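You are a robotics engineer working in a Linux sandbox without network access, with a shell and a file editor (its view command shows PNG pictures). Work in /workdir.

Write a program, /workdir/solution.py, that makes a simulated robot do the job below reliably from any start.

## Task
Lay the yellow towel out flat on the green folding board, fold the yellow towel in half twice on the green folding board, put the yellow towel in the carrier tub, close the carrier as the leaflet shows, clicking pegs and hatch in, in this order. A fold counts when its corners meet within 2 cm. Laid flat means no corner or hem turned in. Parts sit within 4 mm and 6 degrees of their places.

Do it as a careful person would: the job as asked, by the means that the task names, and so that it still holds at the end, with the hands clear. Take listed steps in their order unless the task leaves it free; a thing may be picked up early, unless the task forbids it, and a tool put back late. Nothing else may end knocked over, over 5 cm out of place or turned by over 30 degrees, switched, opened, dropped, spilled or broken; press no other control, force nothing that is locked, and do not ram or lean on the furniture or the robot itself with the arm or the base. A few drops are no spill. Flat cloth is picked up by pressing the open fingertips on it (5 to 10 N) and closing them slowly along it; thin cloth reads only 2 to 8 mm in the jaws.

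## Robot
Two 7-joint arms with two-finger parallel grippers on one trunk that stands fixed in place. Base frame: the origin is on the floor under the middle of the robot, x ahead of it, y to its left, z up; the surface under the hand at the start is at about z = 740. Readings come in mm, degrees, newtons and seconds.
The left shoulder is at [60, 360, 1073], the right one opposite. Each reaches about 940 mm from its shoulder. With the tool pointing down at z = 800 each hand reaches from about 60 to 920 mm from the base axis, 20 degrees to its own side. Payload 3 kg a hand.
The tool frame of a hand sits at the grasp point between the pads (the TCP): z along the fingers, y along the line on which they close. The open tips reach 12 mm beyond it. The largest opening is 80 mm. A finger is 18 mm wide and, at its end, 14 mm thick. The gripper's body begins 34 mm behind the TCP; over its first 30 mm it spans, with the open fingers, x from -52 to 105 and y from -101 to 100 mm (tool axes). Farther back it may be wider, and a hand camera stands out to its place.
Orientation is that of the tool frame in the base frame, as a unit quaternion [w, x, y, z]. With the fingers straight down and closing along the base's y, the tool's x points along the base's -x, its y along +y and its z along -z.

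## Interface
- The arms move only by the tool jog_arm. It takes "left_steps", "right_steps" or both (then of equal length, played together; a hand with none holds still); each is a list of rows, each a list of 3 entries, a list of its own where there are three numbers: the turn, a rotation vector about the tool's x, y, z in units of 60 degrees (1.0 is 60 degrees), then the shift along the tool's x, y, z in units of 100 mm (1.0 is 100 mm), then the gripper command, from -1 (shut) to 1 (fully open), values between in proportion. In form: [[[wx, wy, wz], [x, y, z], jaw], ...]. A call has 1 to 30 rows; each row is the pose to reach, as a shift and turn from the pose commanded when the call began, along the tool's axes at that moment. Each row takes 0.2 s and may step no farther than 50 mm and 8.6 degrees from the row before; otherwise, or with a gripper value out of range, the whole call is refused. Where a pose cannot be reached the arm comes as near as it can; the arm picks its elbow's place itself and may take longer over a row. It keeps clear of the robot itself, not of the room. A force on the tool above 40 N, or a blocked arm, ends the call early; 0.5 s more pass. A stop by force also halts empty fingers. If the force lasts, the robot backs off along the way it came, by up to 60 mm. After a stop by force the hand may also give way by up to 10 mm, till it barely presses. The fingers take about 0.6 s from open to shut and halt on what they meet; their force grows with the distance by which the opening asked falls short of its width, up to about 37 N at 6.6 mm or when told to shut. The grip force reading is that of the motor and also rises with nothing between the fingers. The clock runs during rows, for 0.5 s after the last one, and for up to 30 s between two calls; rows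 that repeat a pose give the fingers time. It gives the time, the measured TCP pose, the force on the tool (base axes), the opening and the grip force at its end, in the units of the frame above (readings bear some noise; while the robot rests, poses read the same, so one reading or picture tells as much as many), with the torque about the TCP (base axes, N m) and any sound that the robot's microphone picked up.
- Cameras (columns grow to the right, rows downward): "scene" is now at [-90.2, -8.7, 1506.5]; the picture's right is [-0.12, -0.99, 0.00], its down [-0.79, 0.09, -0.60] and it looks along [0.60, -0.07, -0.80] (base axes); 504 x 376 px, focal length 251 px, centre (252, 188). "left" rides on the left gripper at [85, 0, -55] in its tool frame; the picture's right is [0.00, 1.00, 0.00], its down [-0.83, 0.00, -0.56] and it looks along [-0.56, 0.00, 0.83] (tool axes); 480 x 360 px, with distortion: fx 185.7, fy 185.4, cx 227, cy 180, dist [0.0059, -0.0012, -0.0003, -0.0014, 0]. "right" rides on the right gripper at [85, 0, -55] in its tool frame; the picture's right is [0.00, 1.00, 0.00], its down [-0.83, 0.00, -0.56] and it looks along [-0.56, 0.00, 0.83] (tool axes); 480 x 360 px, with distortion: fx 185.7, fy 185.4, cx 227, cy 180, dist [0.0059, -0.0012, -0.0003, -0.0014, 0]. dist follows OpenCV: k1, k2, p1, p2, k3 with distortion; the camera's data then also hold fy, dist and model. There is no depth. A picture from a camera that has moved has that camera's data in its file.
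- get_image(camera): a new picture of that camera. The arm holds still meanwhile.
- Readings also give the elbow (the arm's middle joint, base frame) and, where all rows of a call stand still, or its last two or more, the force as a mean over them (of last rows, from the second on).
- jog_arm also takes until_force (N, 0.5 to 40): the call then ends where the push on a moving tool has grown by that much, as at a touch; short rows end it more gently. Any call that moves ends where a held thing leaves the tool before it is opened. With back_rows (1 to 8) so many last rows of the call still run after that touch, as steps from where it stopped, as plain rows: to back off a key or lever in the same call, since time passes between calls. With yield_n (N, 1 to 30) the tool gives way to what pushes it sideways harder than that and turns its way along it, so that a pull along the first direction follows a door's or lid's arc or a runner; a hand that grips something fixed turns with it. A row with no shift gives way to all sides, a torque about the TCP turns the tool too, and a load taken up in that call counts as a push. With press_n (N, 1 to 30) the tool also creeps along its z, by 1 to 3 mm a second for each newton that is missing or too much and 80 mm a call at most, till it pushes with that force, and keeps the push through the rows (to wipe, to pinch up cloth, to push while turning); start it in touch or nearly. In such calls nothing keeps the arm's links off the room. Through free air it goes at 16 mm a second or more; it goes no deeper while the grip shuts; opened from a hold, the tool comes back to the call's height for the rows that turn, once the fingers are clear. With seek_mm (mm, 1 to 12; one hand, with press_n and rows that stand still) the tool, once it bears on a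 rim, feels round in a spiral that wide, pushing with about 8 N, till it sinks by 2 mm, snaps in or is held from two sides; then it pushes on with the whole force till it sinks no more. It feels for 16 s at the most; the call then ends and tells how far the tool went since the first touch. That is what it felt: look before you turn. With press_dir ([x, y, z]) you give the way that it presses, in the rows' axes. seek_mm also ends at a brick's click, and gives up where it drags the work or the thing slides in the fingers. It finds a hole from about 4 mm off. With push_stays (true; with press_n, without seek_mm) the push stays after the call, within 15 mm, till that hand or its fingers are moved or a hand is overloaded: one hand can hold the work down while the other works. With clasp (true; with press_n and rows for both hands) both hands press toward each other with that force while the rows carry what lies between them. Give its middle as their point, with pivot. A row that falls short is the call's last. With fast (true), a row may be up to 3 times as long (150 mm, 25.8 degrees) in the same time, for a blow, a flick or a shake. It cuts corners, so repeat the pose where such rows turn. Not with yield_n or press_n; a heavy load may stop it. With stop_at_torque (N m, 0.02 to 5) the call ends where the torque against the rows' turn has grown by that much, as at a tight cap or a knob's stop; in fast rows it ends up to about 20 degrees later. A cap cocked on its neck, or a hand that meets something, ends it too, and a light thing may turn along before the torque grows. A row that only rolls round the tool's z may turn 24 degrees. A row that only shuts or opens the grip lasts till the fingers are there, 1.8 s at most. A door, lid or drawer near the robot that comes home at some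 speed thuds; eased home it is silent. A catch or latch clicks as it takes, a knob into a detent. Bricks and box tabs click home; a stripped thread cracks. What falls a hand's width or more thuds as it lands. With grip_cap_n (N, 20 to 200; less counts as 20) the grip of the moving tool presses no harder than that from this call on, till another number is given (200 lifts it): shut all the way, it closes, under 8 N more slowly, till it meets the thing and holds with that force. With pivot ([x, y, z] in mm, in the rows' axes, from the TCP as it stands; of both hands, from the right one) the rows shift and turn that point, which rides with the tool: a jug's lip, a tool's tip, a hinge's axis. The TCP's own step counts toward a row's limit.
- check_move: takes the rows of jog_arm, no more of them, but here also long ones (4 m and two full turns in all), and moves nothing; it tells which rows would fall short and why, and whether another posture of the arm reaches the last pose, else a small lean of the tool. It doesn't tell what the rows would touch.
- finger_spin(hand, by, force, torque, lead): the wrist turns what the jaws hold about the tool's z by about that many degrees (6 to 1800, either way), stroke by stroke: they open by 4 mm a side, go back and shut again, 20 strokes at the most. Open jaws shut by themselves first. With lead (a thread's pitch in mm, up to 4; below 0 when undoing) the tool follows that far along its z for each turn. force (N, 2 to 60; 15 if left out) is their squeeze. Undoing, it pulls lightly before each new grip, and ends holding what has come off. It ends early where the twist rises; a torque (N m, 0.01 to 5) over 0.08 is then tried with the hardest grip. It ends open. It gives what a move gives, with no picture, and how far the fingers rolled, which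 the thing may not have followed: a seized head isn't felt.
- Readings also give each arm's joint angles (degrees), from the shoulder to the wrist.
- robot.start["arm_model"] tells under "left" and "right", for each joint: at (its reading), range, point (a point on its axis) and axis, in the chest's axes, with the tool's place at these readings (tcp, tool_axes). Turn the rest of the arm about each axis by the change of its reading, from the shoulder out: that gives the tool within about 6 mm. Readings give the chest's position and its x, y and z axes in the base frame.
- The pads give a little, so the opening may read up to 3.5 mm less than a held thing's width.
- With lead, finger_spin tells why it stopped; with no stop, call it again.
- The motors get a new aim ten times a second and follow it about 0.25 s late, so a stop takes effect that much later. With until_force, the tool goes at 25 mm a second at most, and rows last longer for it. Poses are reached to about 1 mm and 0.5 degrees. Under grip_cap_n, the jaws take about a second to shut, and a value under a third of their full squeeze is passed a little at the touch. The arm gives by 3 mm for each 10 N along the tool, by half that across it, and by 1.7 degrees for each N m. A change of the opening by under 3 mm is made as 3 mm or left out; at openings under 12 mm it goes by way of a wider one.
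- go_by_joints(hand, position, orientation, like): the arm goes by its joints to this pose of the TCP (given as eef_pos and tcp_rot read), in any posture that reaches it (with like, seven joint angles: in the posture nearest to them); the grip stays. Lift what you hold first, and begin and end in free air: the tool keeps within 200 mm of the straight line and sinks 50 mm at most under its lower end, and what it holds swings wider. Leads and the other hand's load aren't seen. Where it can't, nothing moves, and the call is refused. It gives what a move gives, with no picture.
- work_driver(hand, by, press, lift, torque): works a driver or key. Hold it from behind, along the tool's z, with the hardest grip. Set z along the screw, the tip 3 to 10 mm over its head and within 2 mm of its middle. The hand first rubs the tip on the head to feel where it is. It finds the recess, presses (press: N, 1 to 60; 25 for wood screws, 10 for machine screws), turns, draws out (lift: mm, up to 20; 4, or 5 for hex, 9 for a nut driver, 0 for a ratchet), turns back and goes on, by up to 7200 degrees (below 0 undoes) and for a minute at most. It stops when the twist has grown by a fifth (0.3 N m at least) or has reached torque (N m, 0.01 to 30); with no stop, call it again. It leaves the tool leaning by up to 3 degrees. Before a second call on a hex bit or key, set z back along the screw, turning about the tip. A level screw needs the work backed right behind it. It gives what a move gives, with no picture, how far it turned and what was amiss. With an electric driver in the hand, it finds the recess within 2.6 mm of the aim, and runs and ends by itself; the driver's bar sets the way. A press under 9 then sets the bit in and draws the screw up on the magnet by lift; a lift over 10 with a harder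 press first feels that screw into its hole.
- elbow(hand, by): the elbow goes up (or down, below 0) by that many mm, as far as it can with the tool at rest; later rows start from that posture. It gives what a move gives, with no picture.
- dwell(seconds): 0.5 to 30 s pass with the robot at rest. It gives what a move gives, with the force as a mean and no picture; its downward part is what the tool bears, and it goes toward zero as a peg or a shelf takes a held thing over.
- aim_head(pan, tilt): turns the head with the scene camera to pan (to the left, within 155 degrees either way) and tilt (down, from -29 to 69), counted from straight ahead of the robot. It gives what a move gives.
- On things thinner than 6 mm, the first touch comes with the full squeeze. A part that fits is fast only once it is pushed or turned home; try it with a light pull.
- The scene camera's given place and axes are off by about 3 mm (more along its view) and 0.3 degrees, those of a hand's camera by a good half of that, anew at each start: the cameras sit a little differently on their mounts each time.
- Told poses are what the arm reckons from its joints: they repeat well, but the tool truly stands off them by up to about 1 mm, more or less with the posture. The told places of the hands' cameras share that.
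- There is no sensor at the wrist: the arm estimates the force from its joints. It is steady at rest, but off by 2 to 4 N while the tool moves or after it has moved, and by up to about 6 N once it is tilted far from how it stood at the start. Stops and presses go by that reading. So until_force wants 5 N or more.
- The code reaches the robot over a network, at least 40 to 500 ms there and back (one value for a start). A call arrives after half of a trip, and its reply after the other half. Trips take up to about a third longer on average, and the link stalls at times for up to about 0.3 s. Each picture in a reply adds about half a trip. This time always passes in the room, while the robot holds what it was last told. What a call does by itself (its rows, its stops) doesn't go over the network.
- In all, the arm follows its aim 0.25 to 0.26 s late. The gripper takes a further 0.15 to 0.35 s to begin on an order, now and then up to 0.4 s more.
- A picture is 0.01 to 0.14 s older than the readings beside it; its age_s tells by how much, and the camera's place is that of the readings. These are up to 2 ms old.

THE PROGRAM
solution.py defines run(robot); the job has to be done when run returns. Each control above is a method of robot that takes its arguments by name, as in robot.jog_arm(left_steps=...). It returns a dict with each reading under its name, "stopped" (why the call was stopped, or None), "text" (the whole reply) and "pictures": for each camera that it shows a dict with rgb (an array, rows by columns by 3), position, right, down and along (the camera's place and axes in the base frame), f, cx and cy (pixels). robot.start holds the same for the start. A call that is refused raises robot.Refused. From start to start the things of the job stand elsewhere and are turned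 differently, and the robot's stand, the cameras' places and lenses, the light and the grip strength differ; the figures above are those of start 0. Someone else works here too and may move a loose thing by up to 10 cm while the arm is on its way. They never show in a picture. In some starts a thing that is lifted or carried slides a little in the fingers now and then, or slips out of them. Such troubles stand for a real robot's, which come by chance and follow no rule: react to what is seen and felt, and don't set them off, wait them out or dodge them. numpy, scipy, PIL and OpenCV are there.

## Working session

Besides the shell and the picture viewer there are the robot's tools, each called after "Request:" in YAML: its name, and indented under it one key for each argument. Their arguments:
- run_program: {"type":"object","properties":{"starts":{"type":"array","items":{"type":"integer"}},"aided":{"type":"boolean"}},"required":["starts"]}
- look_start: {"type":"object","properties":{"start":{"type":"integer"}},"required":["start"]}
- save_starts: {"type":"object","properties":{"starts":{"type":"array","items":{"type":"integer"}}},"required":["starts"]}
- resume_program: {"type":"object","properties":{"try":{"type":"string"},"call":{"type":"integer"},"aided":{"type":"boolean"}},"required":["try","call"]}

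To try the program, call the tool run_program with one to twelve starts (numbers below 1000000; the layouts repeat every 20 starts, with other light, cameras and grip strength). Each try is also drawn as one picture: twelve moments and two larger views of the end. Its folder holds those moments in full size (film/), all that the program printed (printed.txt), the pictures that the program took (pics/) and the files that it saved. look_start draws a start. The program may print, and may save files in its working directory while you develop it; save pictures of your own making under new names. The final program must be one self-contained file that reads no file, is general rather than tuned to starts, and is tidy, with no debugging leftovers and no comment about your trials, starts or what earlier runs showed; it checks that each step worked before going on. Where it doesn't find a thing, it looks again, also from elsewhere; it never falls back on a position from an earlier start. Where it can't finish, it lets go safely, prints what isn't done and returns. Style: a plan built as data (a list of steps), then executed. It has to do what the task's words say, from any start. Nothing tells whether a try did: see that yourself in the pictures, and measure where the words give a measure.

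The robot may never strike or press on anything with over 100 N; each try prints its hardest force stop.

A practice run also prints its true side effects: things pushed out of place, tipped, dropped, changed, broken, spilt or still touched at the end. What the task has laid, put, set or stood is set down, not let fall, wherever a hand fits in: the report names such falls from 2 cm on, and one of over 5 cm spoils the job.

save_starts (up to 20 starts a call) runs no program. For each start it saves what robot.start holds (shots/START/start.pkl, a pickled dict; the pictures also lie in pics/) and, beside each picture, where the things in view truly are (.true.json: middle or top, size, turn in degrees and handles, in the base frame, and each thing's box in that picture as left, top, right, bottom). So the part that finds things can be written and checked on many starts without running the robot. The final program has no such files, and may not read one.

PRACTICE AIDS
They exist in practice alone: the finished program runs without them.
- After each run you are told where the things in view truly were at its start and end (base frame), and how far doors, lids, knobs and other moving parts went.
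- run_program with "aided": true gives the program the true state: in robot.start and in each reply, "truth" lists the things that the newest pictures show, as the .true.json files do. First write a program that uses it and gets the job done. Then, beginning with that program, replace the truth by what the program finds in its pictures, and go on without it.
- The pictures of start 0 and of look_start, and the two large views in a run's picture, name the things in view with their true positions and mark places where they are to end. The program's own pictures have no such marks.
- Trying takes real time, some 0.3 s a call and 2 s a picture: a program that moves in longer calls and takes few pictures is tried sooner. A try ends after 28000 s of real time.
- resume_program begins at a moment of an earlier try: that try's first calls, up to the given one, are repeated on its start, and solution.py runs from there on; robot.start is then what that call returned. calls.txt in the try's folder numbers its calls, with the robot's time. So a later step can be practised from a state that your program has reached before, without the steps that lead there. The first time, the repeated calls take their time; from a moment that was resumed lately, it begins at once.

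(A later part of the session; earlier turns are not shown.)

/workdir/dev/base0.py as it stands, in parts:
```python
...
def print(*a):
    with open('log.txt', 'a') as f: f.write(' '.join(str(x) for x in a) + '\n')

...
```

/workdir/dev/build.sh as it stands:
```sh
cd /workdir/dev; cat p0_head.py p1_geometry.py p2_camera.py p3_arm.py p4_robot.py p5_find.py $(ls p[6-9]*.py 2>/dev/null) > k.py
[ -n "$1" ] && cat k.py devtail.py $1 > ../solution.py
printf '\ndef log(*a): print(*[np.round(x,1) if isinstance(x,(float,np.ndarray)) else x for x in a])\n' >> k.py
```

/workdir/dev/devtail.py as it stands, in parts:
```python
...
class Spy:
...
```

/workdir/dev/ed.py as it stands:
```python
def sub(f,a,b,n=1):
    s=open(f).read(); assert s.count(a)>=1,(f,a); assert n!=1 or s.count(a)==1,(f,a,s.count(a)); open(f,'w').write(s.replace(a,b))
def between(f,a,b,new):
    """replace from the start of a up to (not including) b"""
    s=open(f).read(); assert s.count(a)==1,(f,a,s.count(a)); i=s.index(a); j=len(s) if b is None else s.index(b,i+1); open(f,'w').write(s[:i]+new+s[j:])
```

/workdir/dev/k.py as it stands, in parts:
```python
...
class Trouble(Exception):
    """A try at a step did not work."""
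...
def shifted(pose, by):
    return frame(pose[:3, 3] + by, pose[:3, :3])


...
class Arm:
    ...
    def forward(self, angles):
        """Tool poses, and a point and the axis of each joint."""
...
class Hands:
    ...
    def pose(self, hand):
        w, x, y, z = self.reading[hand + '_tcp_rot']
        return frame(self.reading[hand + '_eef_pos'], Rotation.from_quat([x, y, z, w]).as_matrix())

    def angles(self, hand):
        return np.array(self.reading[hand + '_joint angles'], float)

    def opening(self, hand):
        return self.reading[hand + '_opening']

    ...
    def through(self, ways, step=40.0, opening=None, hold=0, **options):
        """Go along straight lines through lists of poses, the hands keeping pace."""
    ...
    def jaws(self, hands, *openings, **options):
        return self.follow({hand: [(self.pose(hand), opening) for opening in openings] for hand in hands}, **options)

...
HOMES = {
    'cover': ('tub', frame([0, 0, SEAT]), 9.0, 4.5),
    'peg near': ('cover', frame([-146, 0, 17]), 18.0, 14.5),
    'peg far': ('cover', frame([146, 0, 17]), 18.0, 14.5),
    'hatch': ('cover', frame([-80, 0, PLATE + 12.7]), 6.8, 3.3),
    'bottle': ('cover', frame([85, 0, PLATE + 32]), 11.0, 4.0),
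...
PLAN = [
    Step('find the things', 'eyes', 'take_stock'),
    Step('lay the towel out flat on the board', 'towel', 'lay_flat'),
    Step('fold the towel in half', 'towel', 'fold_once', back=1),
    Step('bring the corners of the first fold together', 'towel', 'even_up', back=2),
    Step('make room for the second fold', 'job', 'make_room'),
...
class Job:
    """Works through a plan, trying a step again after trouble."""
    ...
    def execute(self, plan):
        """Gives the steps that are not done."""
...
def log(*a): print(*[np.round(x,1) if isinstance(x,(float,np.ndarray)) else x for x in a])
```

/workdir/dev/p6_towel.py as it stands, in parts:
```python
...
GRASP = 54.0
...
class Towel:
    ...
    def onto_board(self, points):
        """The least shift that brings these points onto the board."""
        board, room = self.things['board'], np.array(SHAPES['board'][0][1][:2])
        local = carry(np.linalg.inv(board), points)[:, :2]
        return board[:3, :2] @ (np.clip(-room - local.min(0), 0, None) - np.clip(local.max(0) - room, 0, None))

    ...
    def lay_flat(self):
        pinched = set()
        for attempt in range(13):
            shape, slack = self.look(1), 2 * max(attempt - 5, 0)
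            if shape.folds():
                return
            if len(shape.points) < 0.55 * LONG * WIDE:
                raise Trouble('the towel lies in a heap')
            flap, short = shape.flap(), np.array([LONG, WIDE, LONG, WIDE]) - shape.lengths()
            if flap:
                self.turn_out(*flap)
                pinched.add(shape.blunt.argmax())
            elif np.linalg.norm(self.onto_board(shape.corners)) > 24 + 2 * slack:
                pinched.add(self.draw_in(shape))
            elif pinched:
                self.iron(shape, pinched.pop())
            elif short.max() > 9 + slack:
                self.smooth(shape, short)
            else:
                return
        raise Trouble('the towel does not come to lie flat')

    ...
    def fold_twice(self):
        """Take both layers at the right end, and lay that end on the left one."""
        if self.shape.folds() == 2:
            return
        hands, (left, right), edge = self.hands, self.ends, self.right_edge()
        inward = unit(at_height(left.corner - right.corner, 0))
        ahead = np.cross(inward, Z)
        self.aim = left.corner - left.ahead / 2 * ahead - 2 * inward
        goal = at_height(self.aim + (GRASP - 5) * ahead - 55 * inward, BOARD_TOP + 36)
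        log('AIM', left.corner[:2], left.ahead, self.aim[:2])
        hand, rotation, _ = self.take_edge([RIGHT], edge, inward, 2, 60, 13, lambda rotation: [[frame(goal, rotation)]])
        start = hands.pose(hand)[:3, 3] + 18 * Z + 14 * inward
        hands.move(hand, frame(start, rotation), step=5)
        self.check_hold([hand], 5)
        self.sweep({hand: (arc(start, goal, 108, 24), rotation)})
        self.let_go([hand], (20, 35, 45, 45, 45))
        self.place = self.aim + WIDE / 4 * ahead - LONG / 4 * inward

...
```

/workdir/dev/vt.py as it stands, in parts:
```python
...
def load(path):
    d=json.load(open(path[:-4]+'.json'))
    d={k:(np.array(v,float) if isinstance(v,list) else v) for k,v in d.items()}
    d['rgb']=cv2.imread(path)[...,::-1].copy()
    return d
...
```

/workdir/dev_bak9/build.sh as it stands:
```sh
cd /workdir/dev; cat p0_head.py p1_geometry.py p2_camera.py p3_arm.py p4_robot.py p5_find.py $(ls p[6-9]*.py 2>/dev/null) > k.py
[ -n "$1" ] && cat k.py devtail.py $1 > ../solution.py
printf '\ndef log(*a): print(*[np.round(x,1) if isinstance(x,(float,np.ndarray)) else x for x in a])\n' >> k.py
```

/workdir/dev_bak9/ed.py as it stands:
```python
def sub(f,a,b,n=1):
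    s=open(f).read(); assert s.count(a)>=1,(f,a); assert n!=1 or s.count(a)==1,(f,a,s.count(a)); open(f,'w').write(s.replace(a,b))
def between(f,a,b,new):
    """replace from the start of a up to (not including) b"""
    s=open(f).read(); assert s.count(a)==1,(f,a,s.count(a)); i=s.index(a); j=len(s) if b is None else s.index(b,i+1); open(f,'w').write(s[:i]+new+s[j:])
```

```bash
cd /workdir/dev; cat > t102.py <<'E'
import glob,re,numpy as np
rows=[]
for run in sorted(glob.glob('/workdir/runs/06[35678]_*')):
    L=open(run+'/log.txt').read()
    if '== put the towel in' not in L: continue
    S=L.split('== put the towel in')[-1].split('== see that')[0]
    pre=S.split('STOW')[0]
    P=[l for l in pre.split('\n') if "'press_n': 7" in l]
    if not P: continue
    G=re.findall(r'GAP ([\d.]+)',S)
    J=lambda l: re.search(r'J \[(.*?)\]',l).group(1)
    t=[int(re.search(r' t(\d+)',l).group(1)) for l in P]
    rows.append((int(J(P[0]).split(',')[5]),run[-12:],P[0].split()[3],J(P[0]),'->',J(P[-1]),'stops',pre.count('40 N'),'dt',t[-1]-t[0],'gap',G[0],G[-1]))
for r in sorted(rows): print(*r[1:])
E
python3 t102.py; cat p3_arm.py | sed -n 1,128p
```

```text
063_start174 l 17,22,-7,150,-22,-4,-62 -> 30,26,-19,151,-18,-16,-61 stops 0 dt 5 gap 8.2 9.2
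063_start171 l 32,23,-10,148,-28,-1,-44 -> 54,30,-30,148,-26,-14,-40 stops 0 dt 6 gap 12.4 10.6
066_start251 l 34,23,-11,148,-32,-1,-39 -> 58,30,-34,149,-29,-15,-35 stops 0 dt 6 gap 10.0 17.0
065_start232 l 24,24,-7,145,-21,0,-54 -> 39,29,-22,145,-20,-12,-50 stops 0 dt 5 gap 9.4 12.1
067_start242 l 14,25,-3,144,-16,0,-67 -> 24,28,-14,145,-14,-13,-65 stops 0 dt 5 gap 10.2 12.0
068_start262 l 14,25,-3,144,-16,0,-66 -> 26,29,-15,145,-15,-13,-63 stops 0 dt 6 gap 12.4 13.4
063_start162 l 13,25,-3,143,-16,1,-66 -> 27,29,-16,144,-15,-13,-63 stops 0 dt 6 gap 13.0 10.6
063_start165 l 18,25,-5,143,4,1,95 -> 19,29,-5,144,5,-14,95 stops 0 dt 5 gap 15.1 15.3
066_start245 l 14,25,-3,143,-15,1,-68 -> 24,29,-13,144,-14,-12,-65 stops 0 dt 6 gap 10.4 14.4
068_start242 l 12,25,-2,144,-15,1,-69 -> 23,28,-12,144,-15,-12,-67 stops 1 dt 7 gap 9.5 12.2
066_start250 l 39,24,-9,144,-26,2,-39 -> 61,30,-30,145,-27,-10,-32 stops 0 dt 5 gap 13.9 14.8
068_start252 l 22,26,-4,142,4,2,95 -> 24,29,-5,143,5,-11,95 stops 3 dt 7 gap 18.1 24.2
063_start161 l 37,26,-8,142,-23,3,-42 -> 56,30,-27,142,-24,-8,-35 stops 0 dt 6 gap 10.2 13.0
066_start244 l 38,25,-8,142,-24,3,-40 -> 59,30,-29,142,-26,-8,-32 stops 0 dt 6 gap 12.4 14.1
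063_start179 l 39,25,-8,141,-24,4,-37 -> 59,30,-29,142,-27,-7,-29 stops 0 dt 6 gap 10.0 18.0
065_start239 l 38,26,-8,141,-22,4,-41 -> 56,30,-26,141,-25,-7,-34 stops 0 dt 5 gap 15.3 15.0
065_start241 l 37,26,-7,141,-22,4,-44 -> 56,30,-26,142,-23,-8,-37 stops 0 dt 6 gap 11.0 14.0
068_start259 l 38,26,-8,141,-23,4,-40 -> 57,30,-27,141,-25,-8,-33 stops 0 dt 6 gap 11.0 15.0
068_start261 l 37,26,-8,141,-23,4,-41 -> 55,30,-26,141,-25,-8,-35 stops 0 dt 6 gap 12.4 17.5
066_start243 l 44,26,-8,140,-23,6,-32 -> 66,31,-30,140,-29,-4,-21 stops 0 dt 5 gap 7.1 13.6
063_start166 l 39,28,-6,135,-21,7,-41 -> 56,32,-23,135,-26,-3,-32 stops 0 dt 5 gap 8.5 15.7
063_start176 l 45,27,-9,138,-19,7,-36 -> 64,32,-28,139,-24,-4,-27 stops 0 dt 7 gap 13.9 15.8
065_start226 l 39,28,-6,135,-18,7,-45 -> 55,32,-22,136,-22,-4,-37 stops 0 dt 6 gap 9.0 10.0
065_start236 l 44,26,-8,139,-22,7,-34 -> 65,32,-29,139,-27,-4,-23 stops 0 dt 7 gap 12.0 12.1
066_start246 l 41,28,-7,135,-18,7,-42 -> 58,32,-24,136,-22,-3,-33 stops 0 dt 5 gap 10.4 11.0
068_start256 l 46,27,-9,138,-20,7,-35 -> 64,31,-28,139,-25,-4,-26 stops 0 dt 6 gap 11.4 10.8
065_start240 l -1,24,22,143,-77,12,-2 -> 3,25,19,139,-104,12,25 stops 0 dt 5 gap 9.0 13.0
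068_start260 l -2,24,24,144,-77,12,1 -> 2,25,20,140,-103,14,26 stops 0 dt 5 gap 12.0 15.0
063_start160 l -2,24,25,144,-77,13,3 -> 2,25,21,140,-103,15,28 stops 0 dt 6 gap 9.0 12.4
068_start255 r 54,33,-8,124,-15,17,-22 -> 67,36,-21,125,-24,11,-11 stops 0 dt 6 gap 11.0 14.1
065_start235 r 53,33,-6,124,-17,18,-19 -> 66,36,-21,124,-27,12,-6 stops 0 dt 6 gap 14.1 16.3
066_start249 r 56,36,-5,118,-17,20,-20 -> 67,38,-17,119,-25,15,-10 stops 0 dt 5 gap 12.1 16.1
065_start234 l -52,40,54,142,-91,28,-16 -> -51,41,52,140,-110,27,1 stops 0 dt 6 gap 9.5 13.0
066_start234 l -51,39,53,142,-91,28,-13 -> -50,40,52,140,-109,27,2 stops 0 dt 6 gap 11.7 15.0
066_start248 l -56,38,56,149,-97,28,-5 -> -55,39,56,147,-115,30,10 stops 0 dt 5 gap 9.4 13.0
065_start227 l -55,40,55,144,-93,29,-14 -> -54,42,54,142,-114,28,2 stops 0 dt 6 gap 13.3 18.8
068_start254 l -52,40,54,142,-92,29,-15 -> -52,41,53,140,-111,27,1 stops 0 dt 5 gap 11.7 14.9
066_start247 l -56,41,55,143,-93,30,-17 -> -56,42,55,142,-112,28,-2 stops 0 dt 6 gap 16.1 21.9
063_start157 l -57,63,70,147,-104,56,-4 -> -57,62,69,148,-116,54,5 stops 0 dt 6 gap 12.2 13.6
063_start168 l -74,64,70,151,-106,56,-9 -> -73,64,69,151,-120,54,-2 stops 0 dt 5 gap 15.3 15.8
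065_start238 l -64,64,70,146,-104,56,-8 -> -64,64,69,146,-116,54,-1 stops 0 dt 5 gap 16.2 20.2
068_start253 l -57,64,70,145,-104,56,-5 -> -56,63,69,145,-115,55,3 stops 0 dt 5 gap 14.1 18.1
068_start258 l -63,65,70,146,-104,56,-8 -> -63,64,69,146,-116,54,-1 stops 0 dt 5 gap 8.5 12.8
063_start133 l -58,64,70,146,-104,57,-2 -> -57,63,69,146,-115,55,5 stops 0 dt 6 gap 21.0 20.0
065_start233 l -57,64,70,146,-103,57,-2 -> -56,63,69,146,-115,56,6 stops 0 dt 6 gap 13.6 14.3
065_start237 l -58,64,70,147,-104,57,-3 -> -57,63,69,147,-116,56,5 stops 0 dt 5 gap 17.5 13.9
066_start233 l -56,64,70,145,-103,57,-1 -> -55,63,69,145,-115,56,6 stops 0 dt 5 gap 11.4 15.8
068_start257 l -56,64,70,146,-104,57,-2 -> -56,63,69,147,-116,55,6 stops 0 dt 6 gap 8.5 13.6
# ---------------------------------------------------------------- arms and obstacles

class Arm:
    """Kinematics of one arm, for many postures at once."""

    def __init__(self, model, chest):
        self.zero = np.array(model['at'], float)
        self.low, self.high = np.array(model['range'], float).T
        self.low[3], self.high[3] = ELBOW_RANGE
        self.points = carry(chest, model['point'])
        self.axes = unit(model['axis']) @ chest[:3, :3].T
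        axes = Rotation.from_matrix(np.array(model['tool_axes'], float).T).as_matrix()
        self.tool = chest @ frame(model['tcp'], axes)

    def forward(self, angles):
        """Tool poses, and a point and the axis of each joint."""
        moved = np.tile(np.eye(4), (len(angles), 1, 1))
        points, axes = [], []
        for point, axis, angle in zip(self.points, self.axes, np.radians(angles - self.zero).T):
            points.append(moved[:, :3, :3] @ point + moved[:, :3, 3])
            axes.append(moved[:, :3, :3] @ axis)
            skew = np.cross(np.eye(3), axis)
            joint = np.tile(np.eye(4), (len(angles), 1, 1))
            joint[:, :3, :3] += (np.sin(angle)[:, None, None] * skew
                                 + (1 - np.cos(angle))[:, None, None] * (skew @ skew))
            joint[:, :3, 3] = point - joint[:, :3, :3] @ point
            moved = moved @ joint
        return moved @ self.tool, np.stack(points, 1), np.stack(axes, 1)

    def strain(self, angles):
        """How awkward postures are, and the slope of that."""
        under = np.clip(1 - (angles - self.low) / JOINT_ROOM, 0, None)
        over = np.clip(1 - (self.high - angles) / JOINT_ROOM, 0, None)
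        twist = np.array([0, 0, 0.4, 0, 0.2, 0, 0]) / 90 ** 2
        cost = (2 * under ** 2 + 2 * over ** 2 + twist * angles ** 2).sum(1)
        return cost, 4 * (over - under) / JOINT_ROOM + 2 * twist * angles

    def refine(self, poses, angles, rounds=12, easing=0, free_roll=False):
        """Postures that reach the poses, and their strain: the nearest ones, unless some rounds go to easing them."""
        low, high = self.low + 1, self.high - 1
        if free_roll:
            low[6], high[6] = -np.inf, np.inf
        for count in range(rounds):
            reached, points, axes = self.forward(angles)
            swing = poses[:, :3, :3] @ reached[:, :3, :3].transpose(0, 2, 1)
            error = np.hstack([(poses[:, :3, 3] - reached[:, :3, 3]) / 200, rotation_vectors(swing)])
            levers = np.cross(axes, reached[:, None, :3, 3] - points) / 200
            jacobian = np.concatenate([levers, axes], 2).transpose(0, 2, 1)
            ease = np.clip(-2.0 * self.strain(angles)[1], -0.15, 0.15) * (count < easing)
            rest = error[..., None] - jacobian @ ease[..., None]
            gram = jacobian @ jacobian.transpose(0, 2, 1) + 0.004 * np.eye(6)
            step = ease + (jacobian.transpose(0, 2, 1) @ np.linalg.solve(gram, rest))[..., 0]
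            step /= np.maximum(1, np.abs(step).max(1, keepdims=True) / 0.6)
            angles = np.clip(angles + np.degrees(step), low, high)
        apart = np.linalg.norm(points[:, 4] - self.points[1] * [1, -1, 1], axis=1) - OTHER_SHOULDER_ROOM
        nimble = np.linalg.svd(jacobian * np.repeat([0.2, 1], 3)[:, None], compute_uv=False)[:, -1]
        cost = self.strain(angles)[0] + np.clip(1 - apart / 25, 0, 1) ** 2 + (NEAR_SINGULAR / (nimble + 1e-9)) ** 2
        return angles, np.where((np.linalg.norm(error, axis=1) < 0.004) & (apart > 0), cost, np.inf)

    def postures(self, poses):
        """From each of the usual postures in turn, one that reaches each pose, and its strain."""
        out = poses[:, :3, 3] - self.points[0]
        facing = np.degrees(np.arctan2(out[:, 1], out[:, 0])) * np.sign(self.axes[0, 2])
        seeds = np.concatenate([np.array(seed, float) + np.outer(facing, np.eye(7)[0]) for seed in POSTURES])
        targets = np.concatenate([poses] * len(POSTURES))
        angles, _ = self.refine(targets, seeds, 8, free_roll=True)
        middle = (self.low[6] + self.high[6]) / 2
        angles[:, 6] = middle + wrap(angles[:, 6] - middle)
        return self.refine(targets, angles, 20, easing=17)

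    def solve(self, poses):
        """The easiest posture for each pose, and its strain (infinite out of reach)."""
        return easiest(*self.postures(np.asarray(poses)))

    def links(self, angles):
        """Tool poses, and balls (x, y, z, radius) that hold the forearm and the wrist."""
        poses, points, _ = self.forward(angles)
        shares = np.linspace(0, 1, 6)[None, :, None]
        centres = points[:, 3, None] * (1 - shares) + points[:, 4, None] * shares
        return poses, np.concatenate([centres, np.full((len(angles), 6, 1), 68.0)], 2)


def easiest(angles, costs):
    """Of the postures found for each pose, the one that costs least."""
    costs = costs.reshape(len(POSTURES), -1)
    return angles.reshape(*costs.shape, 7)[costs.argmin(0), np.arange(costs.shape[1])], costs.min(0)


def hand_balls(opening, margin=0.0):
    """The hand as balls (x, y, z, radius) in the tool frame; the fingertips get no margin."""
    half = opening / 2
    tips = [lattice([-8, 8], side * (half + np.array([1, 13])), [0, 11], [1]) for side in (-1, 1)]
    parts = [lattice([-11, 11], side * (half + np.array([out - 10, out])), [z], [1])
             for side in (-1, 1) for out, z in ((21, -12), (29, -24))]
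    parts += [lattice([-14, 14], np.linspace(-92, 92, 15), [-40], [6]),
              lattice([-14, 14], np.linspace(-96, 96, 9), [-56], [8]),
              lattice([-22, 22], np.linspace(-90, 90, 7), [-80, -100], [11]),
              lattice([-49, -31], [-12, 12], [-48, -63, -78], [4]),
              lattice([0], [0], [-125, -160, -200], [50]),
              lattice([0], [0], [-240], [55])]
    parts += [lattice([x], [-11, 11], [z], [3]) for x, z in ((93, -50), (76, -62), (108, -68), (92, -80), (52, -82))]
    return np.vstack([np.vstack(tips), np.vstack(parts) + [0, 0, 0, margin]])


def box(pose, low, high):
    """An obstacle from two corners in a thing's frame: the way into its axes, and its half sizes."""
    low, high = np.array(low, float), np.array(high, float)
    return np.linalg.inv(pose @ frame((low + high) / 2)), (high - low) / 2


def clearance(balls, boxes):
    """Least distance from each set of balls to the boxes."""
    least = np.full(len(balls), np.inf)
    centres = balls[..., :3].reshape(-1, 3).T
    for inward, half in boxes:
        beyond = np.abs(inward[:3, :3] @ centres + inward[:3, 3:]) - half[:, None]
        distance = np.sqrt((np.maximum(beyond, 0) ** 2).sum(0)) + np.minimum(beyond.max(0), 0)
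        least = np.minimum(least, (distance.reshape(balls.shape[:2]) - balls[..., 3]).min(1))
    return least


def posed(balls, poses):
    """Balls of the tool frame in the base frame, for each tool pose."""
    poses = np.asarray(poses)
    centres = balls[:, :3] @ poses[:, :3, :3].transpose(0, 2, 1) + poses[:, None, :3, 3]
    return np.concatenate([centres, np.broadcast_to(balls[:, 3:], centres.shape[:2] + (1,))], 2)
```

```bash
cd /workdir/dev; cat > t103.py <<'E'
import glob,re,numpy as np
A=[];B=[];N=[]
for run in sorted(glob.glob('/workdir/runs/06[35678]_*')):
    L=open(run+'/log.txt').read()
    if '== put the towel in' not in L: continue
    S=L.split('== put the towel in')[-1].split('== set the cover')[0]
    T=re.findall(r'TRUE4 BL \[.*?\] TL \[(.*?)\] TR \[(.*?)\] BR \[(.*?)\] GAP ([\d.]+)',S)
    f=lambda t: np.array([[int(x) for x in c.split(',')][:2] for c in t[:3]]).ravel().tolist()+[float(t[3])]
    a,b=f(T[0]),f(T[-1]); A.append(a); B.append(b); N.append(run[-12:])
    top=re.findall(r'TOP .*',L)[-1]; lay=re.findall(r'LAYERS \[.*?\] (\S+) (\S+) \[.*?\] (\S+) (\S+)',L)[-1]
    if a[-1]>14.5 or b[-1]>16.5: print(run[-12:],a,b,'|',*lay,'|',re.sub(r'TOP \[.*?\]|crease \[.*?\]','',top))
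A=np.array(A);B=np.array(B)
print(len(A)); print('before',A.mean(0).round(1),A.std(0).round(1)); print('after',B.mean(0).round(1),B.std(0).round(1))
Bq=np.stack([B[:,1],B[:,0],B[:,3],B[:,2],B[:,5],B[:,4]],1)*[-1,1,-1,1,-1,1]
print('change (board axes)',(Bq-A[:,:6]).mean(0).round(1),(Bq-A[:,:6]).std(0).round(1))
print('after (board axes)',Bq.mean(0).round(1),Bq.std(0).round(1))
def gap(v):
    P=np.concatenate([np.zeros((len(v),1,2)),v.reshape(-1,3,2)],1); return np.linalg.norm(P[:,:,None]-P[:,None],axis=3).max((1,2))
for name,d in (('none',[0]*6),('top -2y',[0,0,0,-2,0,-2]),('top -3y',[0,0,0,-3,0,-3]),('top+2x',[0,0,2,0,2,0]),('top+3x',[0,0,3,0,3,0]),('top+4x',[0,0,4,0,4,0]),('top+3x-2y',[0,0,3,-2,3,-2]),('UL-2',[0,-2,0,-2,0,-4]),('UL-2,top0',[0,-2,0,0,0,-2]),('TLx+2',[2,0,0,0,0,0]),('TLx-2',[-2,0,0,0,0,0])):
    ga,gb=gap(A[:,:6]+d),gap(Bq+d); print(name,ga.mean().round(1),np.sort(ga)[-3:].round(),gb.mean().round(1),np.sort(gb)[-6:].round())
E
python3 t103.py
```

```text
063_start133 [-2, 12, -1, 21, -3, 16, 21.0] [13, 2, 20, -1, 15, -4, 20.0] | 0.0 9.6 -10.0 12.2 |  8.3 11.1 miss [-0.7,-5.7,0.]  [2.8,12.2,0.]
063_start165 [-3, 8, -2, 15, -5, 3, 15.1] [7, 3, 10, 9, -5, 12, 15.3] | 0.0 9.2 0.0 11.6 |  6.3 11.3 miss [2.9,1.7,0.]  [1.7,14.8,0.]
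063_start168 [-6, 11, -8, 13, -6, 5, 15.3] [12, 5, 13, 9, 6, 1, 15.8] | 0.0 9.6 -8.0 12.5 |  6.5 7.3 miss [2.3,0.3,0.]  [1.5,12.5,0.]
063_start179 [3, 8, 0, 9, -1, -1, 10.0] [10, 1, 5, 8, -7, 7, 18.0] | 8.6 11.8 0.0 11.7 |  5.8 9.7 miss [2.1,3.6,0.]  [1.6,13.8,0.]
065_start227 [-3, 10, -3, 13, -6, 5, 13.3] [14, 3, 17, 8, 6, 11, 18.8] | 0.0 9.6 0.0 11.5 |  7.5 8.2 miss [3.2,2.8,0.]  [1.7,12.3,0.]
065_start237 [-4, 6, -7, 16, -5, 4, 17.5] [4, 1, 12, 7, 2, -2, 13.9] | 0.0 9.1 0.0 13.2 |  6.1 11.4 miss [2.1,0.8,0.]  [1.5,12.3,0.]
065_start238 [-5, 6, -6, 15, -6, 2, 16.2] [5, 2, 11, 7, -9, 10, 20.2] | 0.0 9.0 0.0 11.4 |  5.6 12.4 miss [3.3,1.6,0.]  [1.2,12.3,0.]
065_start239 [-3, 15, -3, 14, -5, 6, 15.3] [15, 1, 11, 9, 5, 11, 15.0] | 0.0 9.6 0.0 10.6 |  7.4 8.4 miss [4.7,-5.5,0.]  [3.6,17.1,0.]
066_start247 [5, 14, 5, 14, 8, 14, 16.1] [17, 0, 18, 0, 20, -9, 21.9] | 0.0 10.4 0.0 10.6 |  6.8 5.5 miss [-3.9,-7.8,0.]  [3.9,15.9,0.]
066_start251 [1, 10, 0, 8, -4, 2, 10.0] [17, 0, 15, 3, 9, 8, 17.0] | 0.0 9.9 0.0 11.4 |  7.8 10.6 miss [3.6,3.4,0.]  [3.3,16.4,0.]
068_start252 [5, 12, 2, 18, -5, 9, 18.1] [21, -3, 24, 3, 16, 4, 24.2] | 8.5 10.1 0.0 10.8 |  5.2 11.6 miss [4.8,-2.1,0.]  [2.7,14.2,0.]
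068_start253 [-4, 6, 2, 14, -1, 2, 14.1] [6, 3, 12, 8, -6, 10, 18.1] | 0.0 10.1 0.0 12.2 |  6.9 12.8 miss [0.7,2.2,0.]  [2.4,17.4,0.]
068_start261 [4, 9, 0, 4, 1, -3, 12.4] [11, -1, 3, 7, -5, 6, 17.5] | 0.0 9.3 0.0 11.8 |  7.6 12.5 miss [-2.,3.1,0.]  [2.1,16.8,0.]
48
before [-0.7  8.6 -0.9 10.1 -2.9  2.8 12. ] [3.1 2.6 3.1 3.7 3.3 3.6 2.8]
after [10.4  0.6 10.   4.8  2.5  5.2 14.6] [3.4 1.8 4.9 3.2 6.2 4.7 3. ]
change (board axes) [ 0.1  1.8 -3.9 -0.  -2.3 -0.4] [2.2 2.  3.5 3.  4.4 4. ]
after (board axes) [-0.6 10.4 -4.8 10.  -5.2  2.5] [1.8 3.4 3.2 4.9 4.7 6.2]
none 12.0 [17. 18. 21.] 14.7 [18. 19. 20. 20. 22. 24.]
top -2y 11.6 [16. 16. 19.] 14.6 [18. 19. 20. 20. 20. 22.]
top -3y 11.7 [15. 17. 18.] 14.8 [18. 19. 20. 20. 21. 21.]
top+2x 11.9 [17. 18. 21.] 14.3 [18. 18. 20. 20. 23. 24.]
top+3x 11.9 [18. 19. 21.] 14.3 [18. 18. 20. 20. 23. 24.]
top+4x 12.0 [18. 19. 21.] 14.2 [17. 18. 20. 21. 24. 24.]
top+3x-2y 11.4 [16. 17. 19.] 14.2 [18. 18. 19. 20. 22. 22.]
UL-2 11.7 [16. 16. 19.] 14.7 [18. 19. 20. 20. 22. 22.]
UL-2,top0 12.0 [17. 18. 21.] 14.7 [19. 20. 20. 20. 22. 24.]
TLx+2 12.2 [17. 18. 21.] 15.1 [19. 19. 20. 20. 22. 24.]
TLx-2 12.0 [17. 18. 21.] 14.5 [18. 19. 20. 20. 22. 24.]
```

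```bash
cd /workdir/runs; for f in 0[56]*/log.txt; do grep -B1 "held thing left the tool" $f | grep -E "^#" | awk -v f=${f%/*} '{print f, $1,$3,$4,$5}' | while read a n b c d; do w=$(awk -v n=${n#\#} '/^PLAN/{p=$2" "$3} /^==/{s=$0} /^#/{k=substr($1,2)+0; if(k==n){print (s~/towel|fold/)?"towel":p; exit}}' $f); echo "$a $n $b $d $w"; done; done | cut -c1-90; ls -d 0[56]*/ | wc -l
```

```text
052_start105 #97 jog [583.1,-42.6,772.5] towel
052_start107 #97 jog [534.2,-46.8,773.7] towel
052_start111 #100 jog [473.8,-165.7,772.5] towel
052_start111 #101 jog [474.2,-165.6,772.5] towel
052_start115 #77 jog [425.9,-232.3,772.5] towel
052_start122 #95 jog [569.7,-81.5,771.8] towel
052_start122 #96 jog [569.3,-81.1,772.1] towel
052_start94 #93 jog [524.1,-67.6,772.7] towel
052_start97 #223 jog [443.5,150.4,778.] towel
060_start100 #90 jog [430.6,-150.,772.3] towel
060_start103 #85 jog [478.9,-244.8,772.7] towel
060_start115 #77 jog [427.7,-230.4,772.9] towel
061_start123 #83 jog [487.3,-248.7,772.2] towel
061_start123 #84 jog [487.4,-248.5,772.2] towel
061_start123 #85 jog [488.2,-248.4,772.4] towel
061_start125 #404 go_ [646.8,92.1,905.7] bottle direct
061_start128 #78 jog [430.5,-46.,773.] towel
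061_start130 #194 jog [500.4,-449.,966.6] cover direct
061_start136 #70 jog [493.6,-229.8,773.1] towel
061_start136 #71 jog [493.1,-229.7,772.7] towel
061_start136 #72 jog [493.1,-229.5,772.6] towel
061_start138 #88 jog [485.9,-110.2,772.5] towel
061_start139 #81 jog [536.8,-197.5,772.8] towel
062_start124 #96 jog [515.1,-201.1,772.9] towel
062_start133 #392 jog [534.4,326.5,929.] bottle direct
062_start138 #22 jog [439.8,87.5,775.3] towel
062_start138 #89 jog [484.1,-110.1,772.7] towel
062_start138 #90 jog [484.8,-109.8,772.8] towel
062_start140 #199 jog [466.7,-420.9,884.8] cover direct
062_start140 #213 jog [465.5,-425.6,886.8] cover direct
062_start141 #70 jog [530.8,-220.6,772.6] towel
062_start141 #71 jog [530.8,-220.4,772.6] towel
062_start141 #72 jog [531.5,-220.3,772.5] towel
062_start141 #246 jog [846.7,139.9,799.9] peg far
062_start146 #17 jog [492.8,-52.3,774.6] towel
062_start147 #105 jog [531.1,-48.4,772.7] towel
062_start147 #106 jog [531.3,-47.9,772.9] towel
062_start149 #76 jog [425.7,-208.5,772.6] towel
062_start149 #77 jog [425.7,-208.8,772.4] towel
062_start155 #200 jog [430.7,-467.2,878.2] cover direct
062_start157 #89 jog [409.6,-156.5,772.6] towel
062_start157 #90 jog [409.3,-156.4,772.5] towel
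062_start157 #180 jog [447.3,158.8,776.7] towel
063_start133 #21 jog [389.4,30.1,775.5] towel
063_start133 #81 jog [431.5,-163.2,772.9] towel
063_start133 #82 jog [431.4,-162.9,772.9] towel
063_start157 #78 jog [414.1,-157.3,772.9] towel
063_start161 #70 jog [530.5,-220.,772.1] towel
063_start162 #93 jog [573.6,-84.7,772.3] towel
063_start166 #90 jog [516.9,-248.2,772.7] towel
063_start168 #80 jog [432.1,-39.2,772.4] towel
063_start168 #81 jog [432.8,-39.3,772.4] towel
063_start168 #82 jog [433.5,-38.9,772.6] towel
063_start179 #85 jog [532.9,-200.3,772.] towel
065_start226 #197 jog [553.8,-537.8,953.] cover direct
065_start233 #205 jog [436.1,-385.8,920.4] cover direct
065_start233 #348 jog [372.3,326.4,914.6] hatch direct
065_start234 #201 jog [737.4,-22.9,789.2] peg near
065_start235 #77 jog [422.,-227.3,772.8] towel
065_start237 #78 jog [416.7,-158.5,771.9] towel
065_start237 #215 jog [422.2,-430.4,1004.9] cover direct
065_start239 #81 jog [536.,-193.,773.3] towel
065_start240 #17 jog [398.8,46.4,775.1] towel
065_start240 #84 jog [434.5,-144.,773.] towel
065_start240 #85 jog [435.,-144.,772.6] towel
065_start241 #313 jog [829.2,-403.3,801.4] bottle direct
066_start234 #82 jog [531.2,-70.9,772.8] towel
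066_start244 #187 jog [505.2,-450.6,877.2] cover direct
066_start244 #383 jog [508.8,-30.3,816.] bottle direct
066_start245 #90 jog [588.2,-49.6,772.9] towel
066_start245 #91 jog [588.9,-49.6,772.5] towel
066_start246 #16 jog [493.4,-48.,775.8] towel
066_start250 #87 jog [467.5,-201.,772.3] towel
066_start250 #125 jog [490.5,-171.,772.7] towel
066_start250 #345 jog [718.1,-140.3,801.8] bottle direct
067_start242 #52 jog [615.7,-85.2,773.5] towel
067_start242 #72 jog [616.9,-86.8,774.] towel
068_start253 #193 go_ [470.5,-330.6,919.6] cover direct
068_start254 #88 jog [530.6,-71.8,772.5] towel
068_start254 #256 jog [737.6,-21.9,900.] peg far
068_start255 #77 jog [426.1,-228.4,772.3] towel
068_start255 #78 jog [425.6,-228.3,772.5] towel
068_start255 #79 jog [425.1,-228.3,772.4] towel
068_start261 #17 jog [490.3,-25.4,775.] towel
068_start261 #76 jog [534.4,-221.9,772.1] towel
068_start261 #77 jog [534.5,-221.8,772.1] towel
068_start261 #186 jog [488.3,-441.9,886.6] cover direct
118
```

```bash
cd /workdir/dev; cat > /tmp/e.py <<'E'
from ed import *
f='p6_towel.py'
sub(f, "elif np.linalg.norm(self.onto_board(shape.corners)) > 24 + 2 * slack:", "elif short.max() < 25 and np.linalg.norm(self.onto_board(shape.corners)) > 24 + 2 * slack:")
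sub(f, "(GRASP - 5) * ahead", "(GRASP - 2) * ahead")
E
PYTHONPATH=. python3 /tmp/e.py
cat > d15.py <<'E'
def run(robot):
    robot = Spy(robot); job = Job(robot); H, P = job.hands, job.parts
    rng = np.random.default_rng(int(robot.start['pictures']['scene']['rgb'].sum()))
    todo = {name: rng.choice(['lift', 'swing', 'dest'], p=[0.45, 0.4, 0.15]) for name in HOMES}
    state = {'on': False}
    def due(mode):
        return state['on'] and P.held and len(H.load[P.held[1].hand]) and todo.get(P.held[0]) == mode
    def drop(hand):
        name = P.held[0]; log('DROP', name, todo.pop(name), H.pose(hand)[:3, 3])
        H.jaws([hand], *[min(H.opening(hand) + 12, 80)] * 2); H.jaws([hand], 0, 0, 0)
        raise Trouble('dropped')
    swing, carry_to, insert = H.swing, P.carry_to, P.insert
    def swing2(hand, pose, angles, halvings=3):
        if due('swing') and hand == P.held[1].hand:
            mid = H.angles(hand) + rng.uniform(0.1, 0.9) * (angles - H.angles(hand)); state['on'] = False
            swing(hand, H.arms[hand].forward(mid[None])[0][0], mid); state['on'] = True
            drop(hand)
        swing(hand, pose, angles, halvings)
    def carry2(reach, height):
        hand = P.held[1].hand
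        if due('lift'):
            H.through({hand: [shifted(H.pose(hand), rng.uniform(0, 1) ** 2 * 90 * Z)]}, step=20); drop(hand)
        carry_to(reach, height)
        if due('dest'): drop(hand)
    def insert2(name):
        state['on'] = True
        return insert(name)
    H.swing, P.carry_to, P.insert = swing2, carry2, insert2
    left, failed = job.execute(PLAN), []
    while left:
        failed.append(left[0].words); log('FAILED', left[0].words)
        if len(left) > 5: break
        left = job.execute(left[1:])
    log('END', robot.n, robot.last['time'], failed)
    import io, contextlib
    builtins.print('failed:', failed)
def print(*a): pass
E
sh build.sh d15.py
```

```text
(no output)
```

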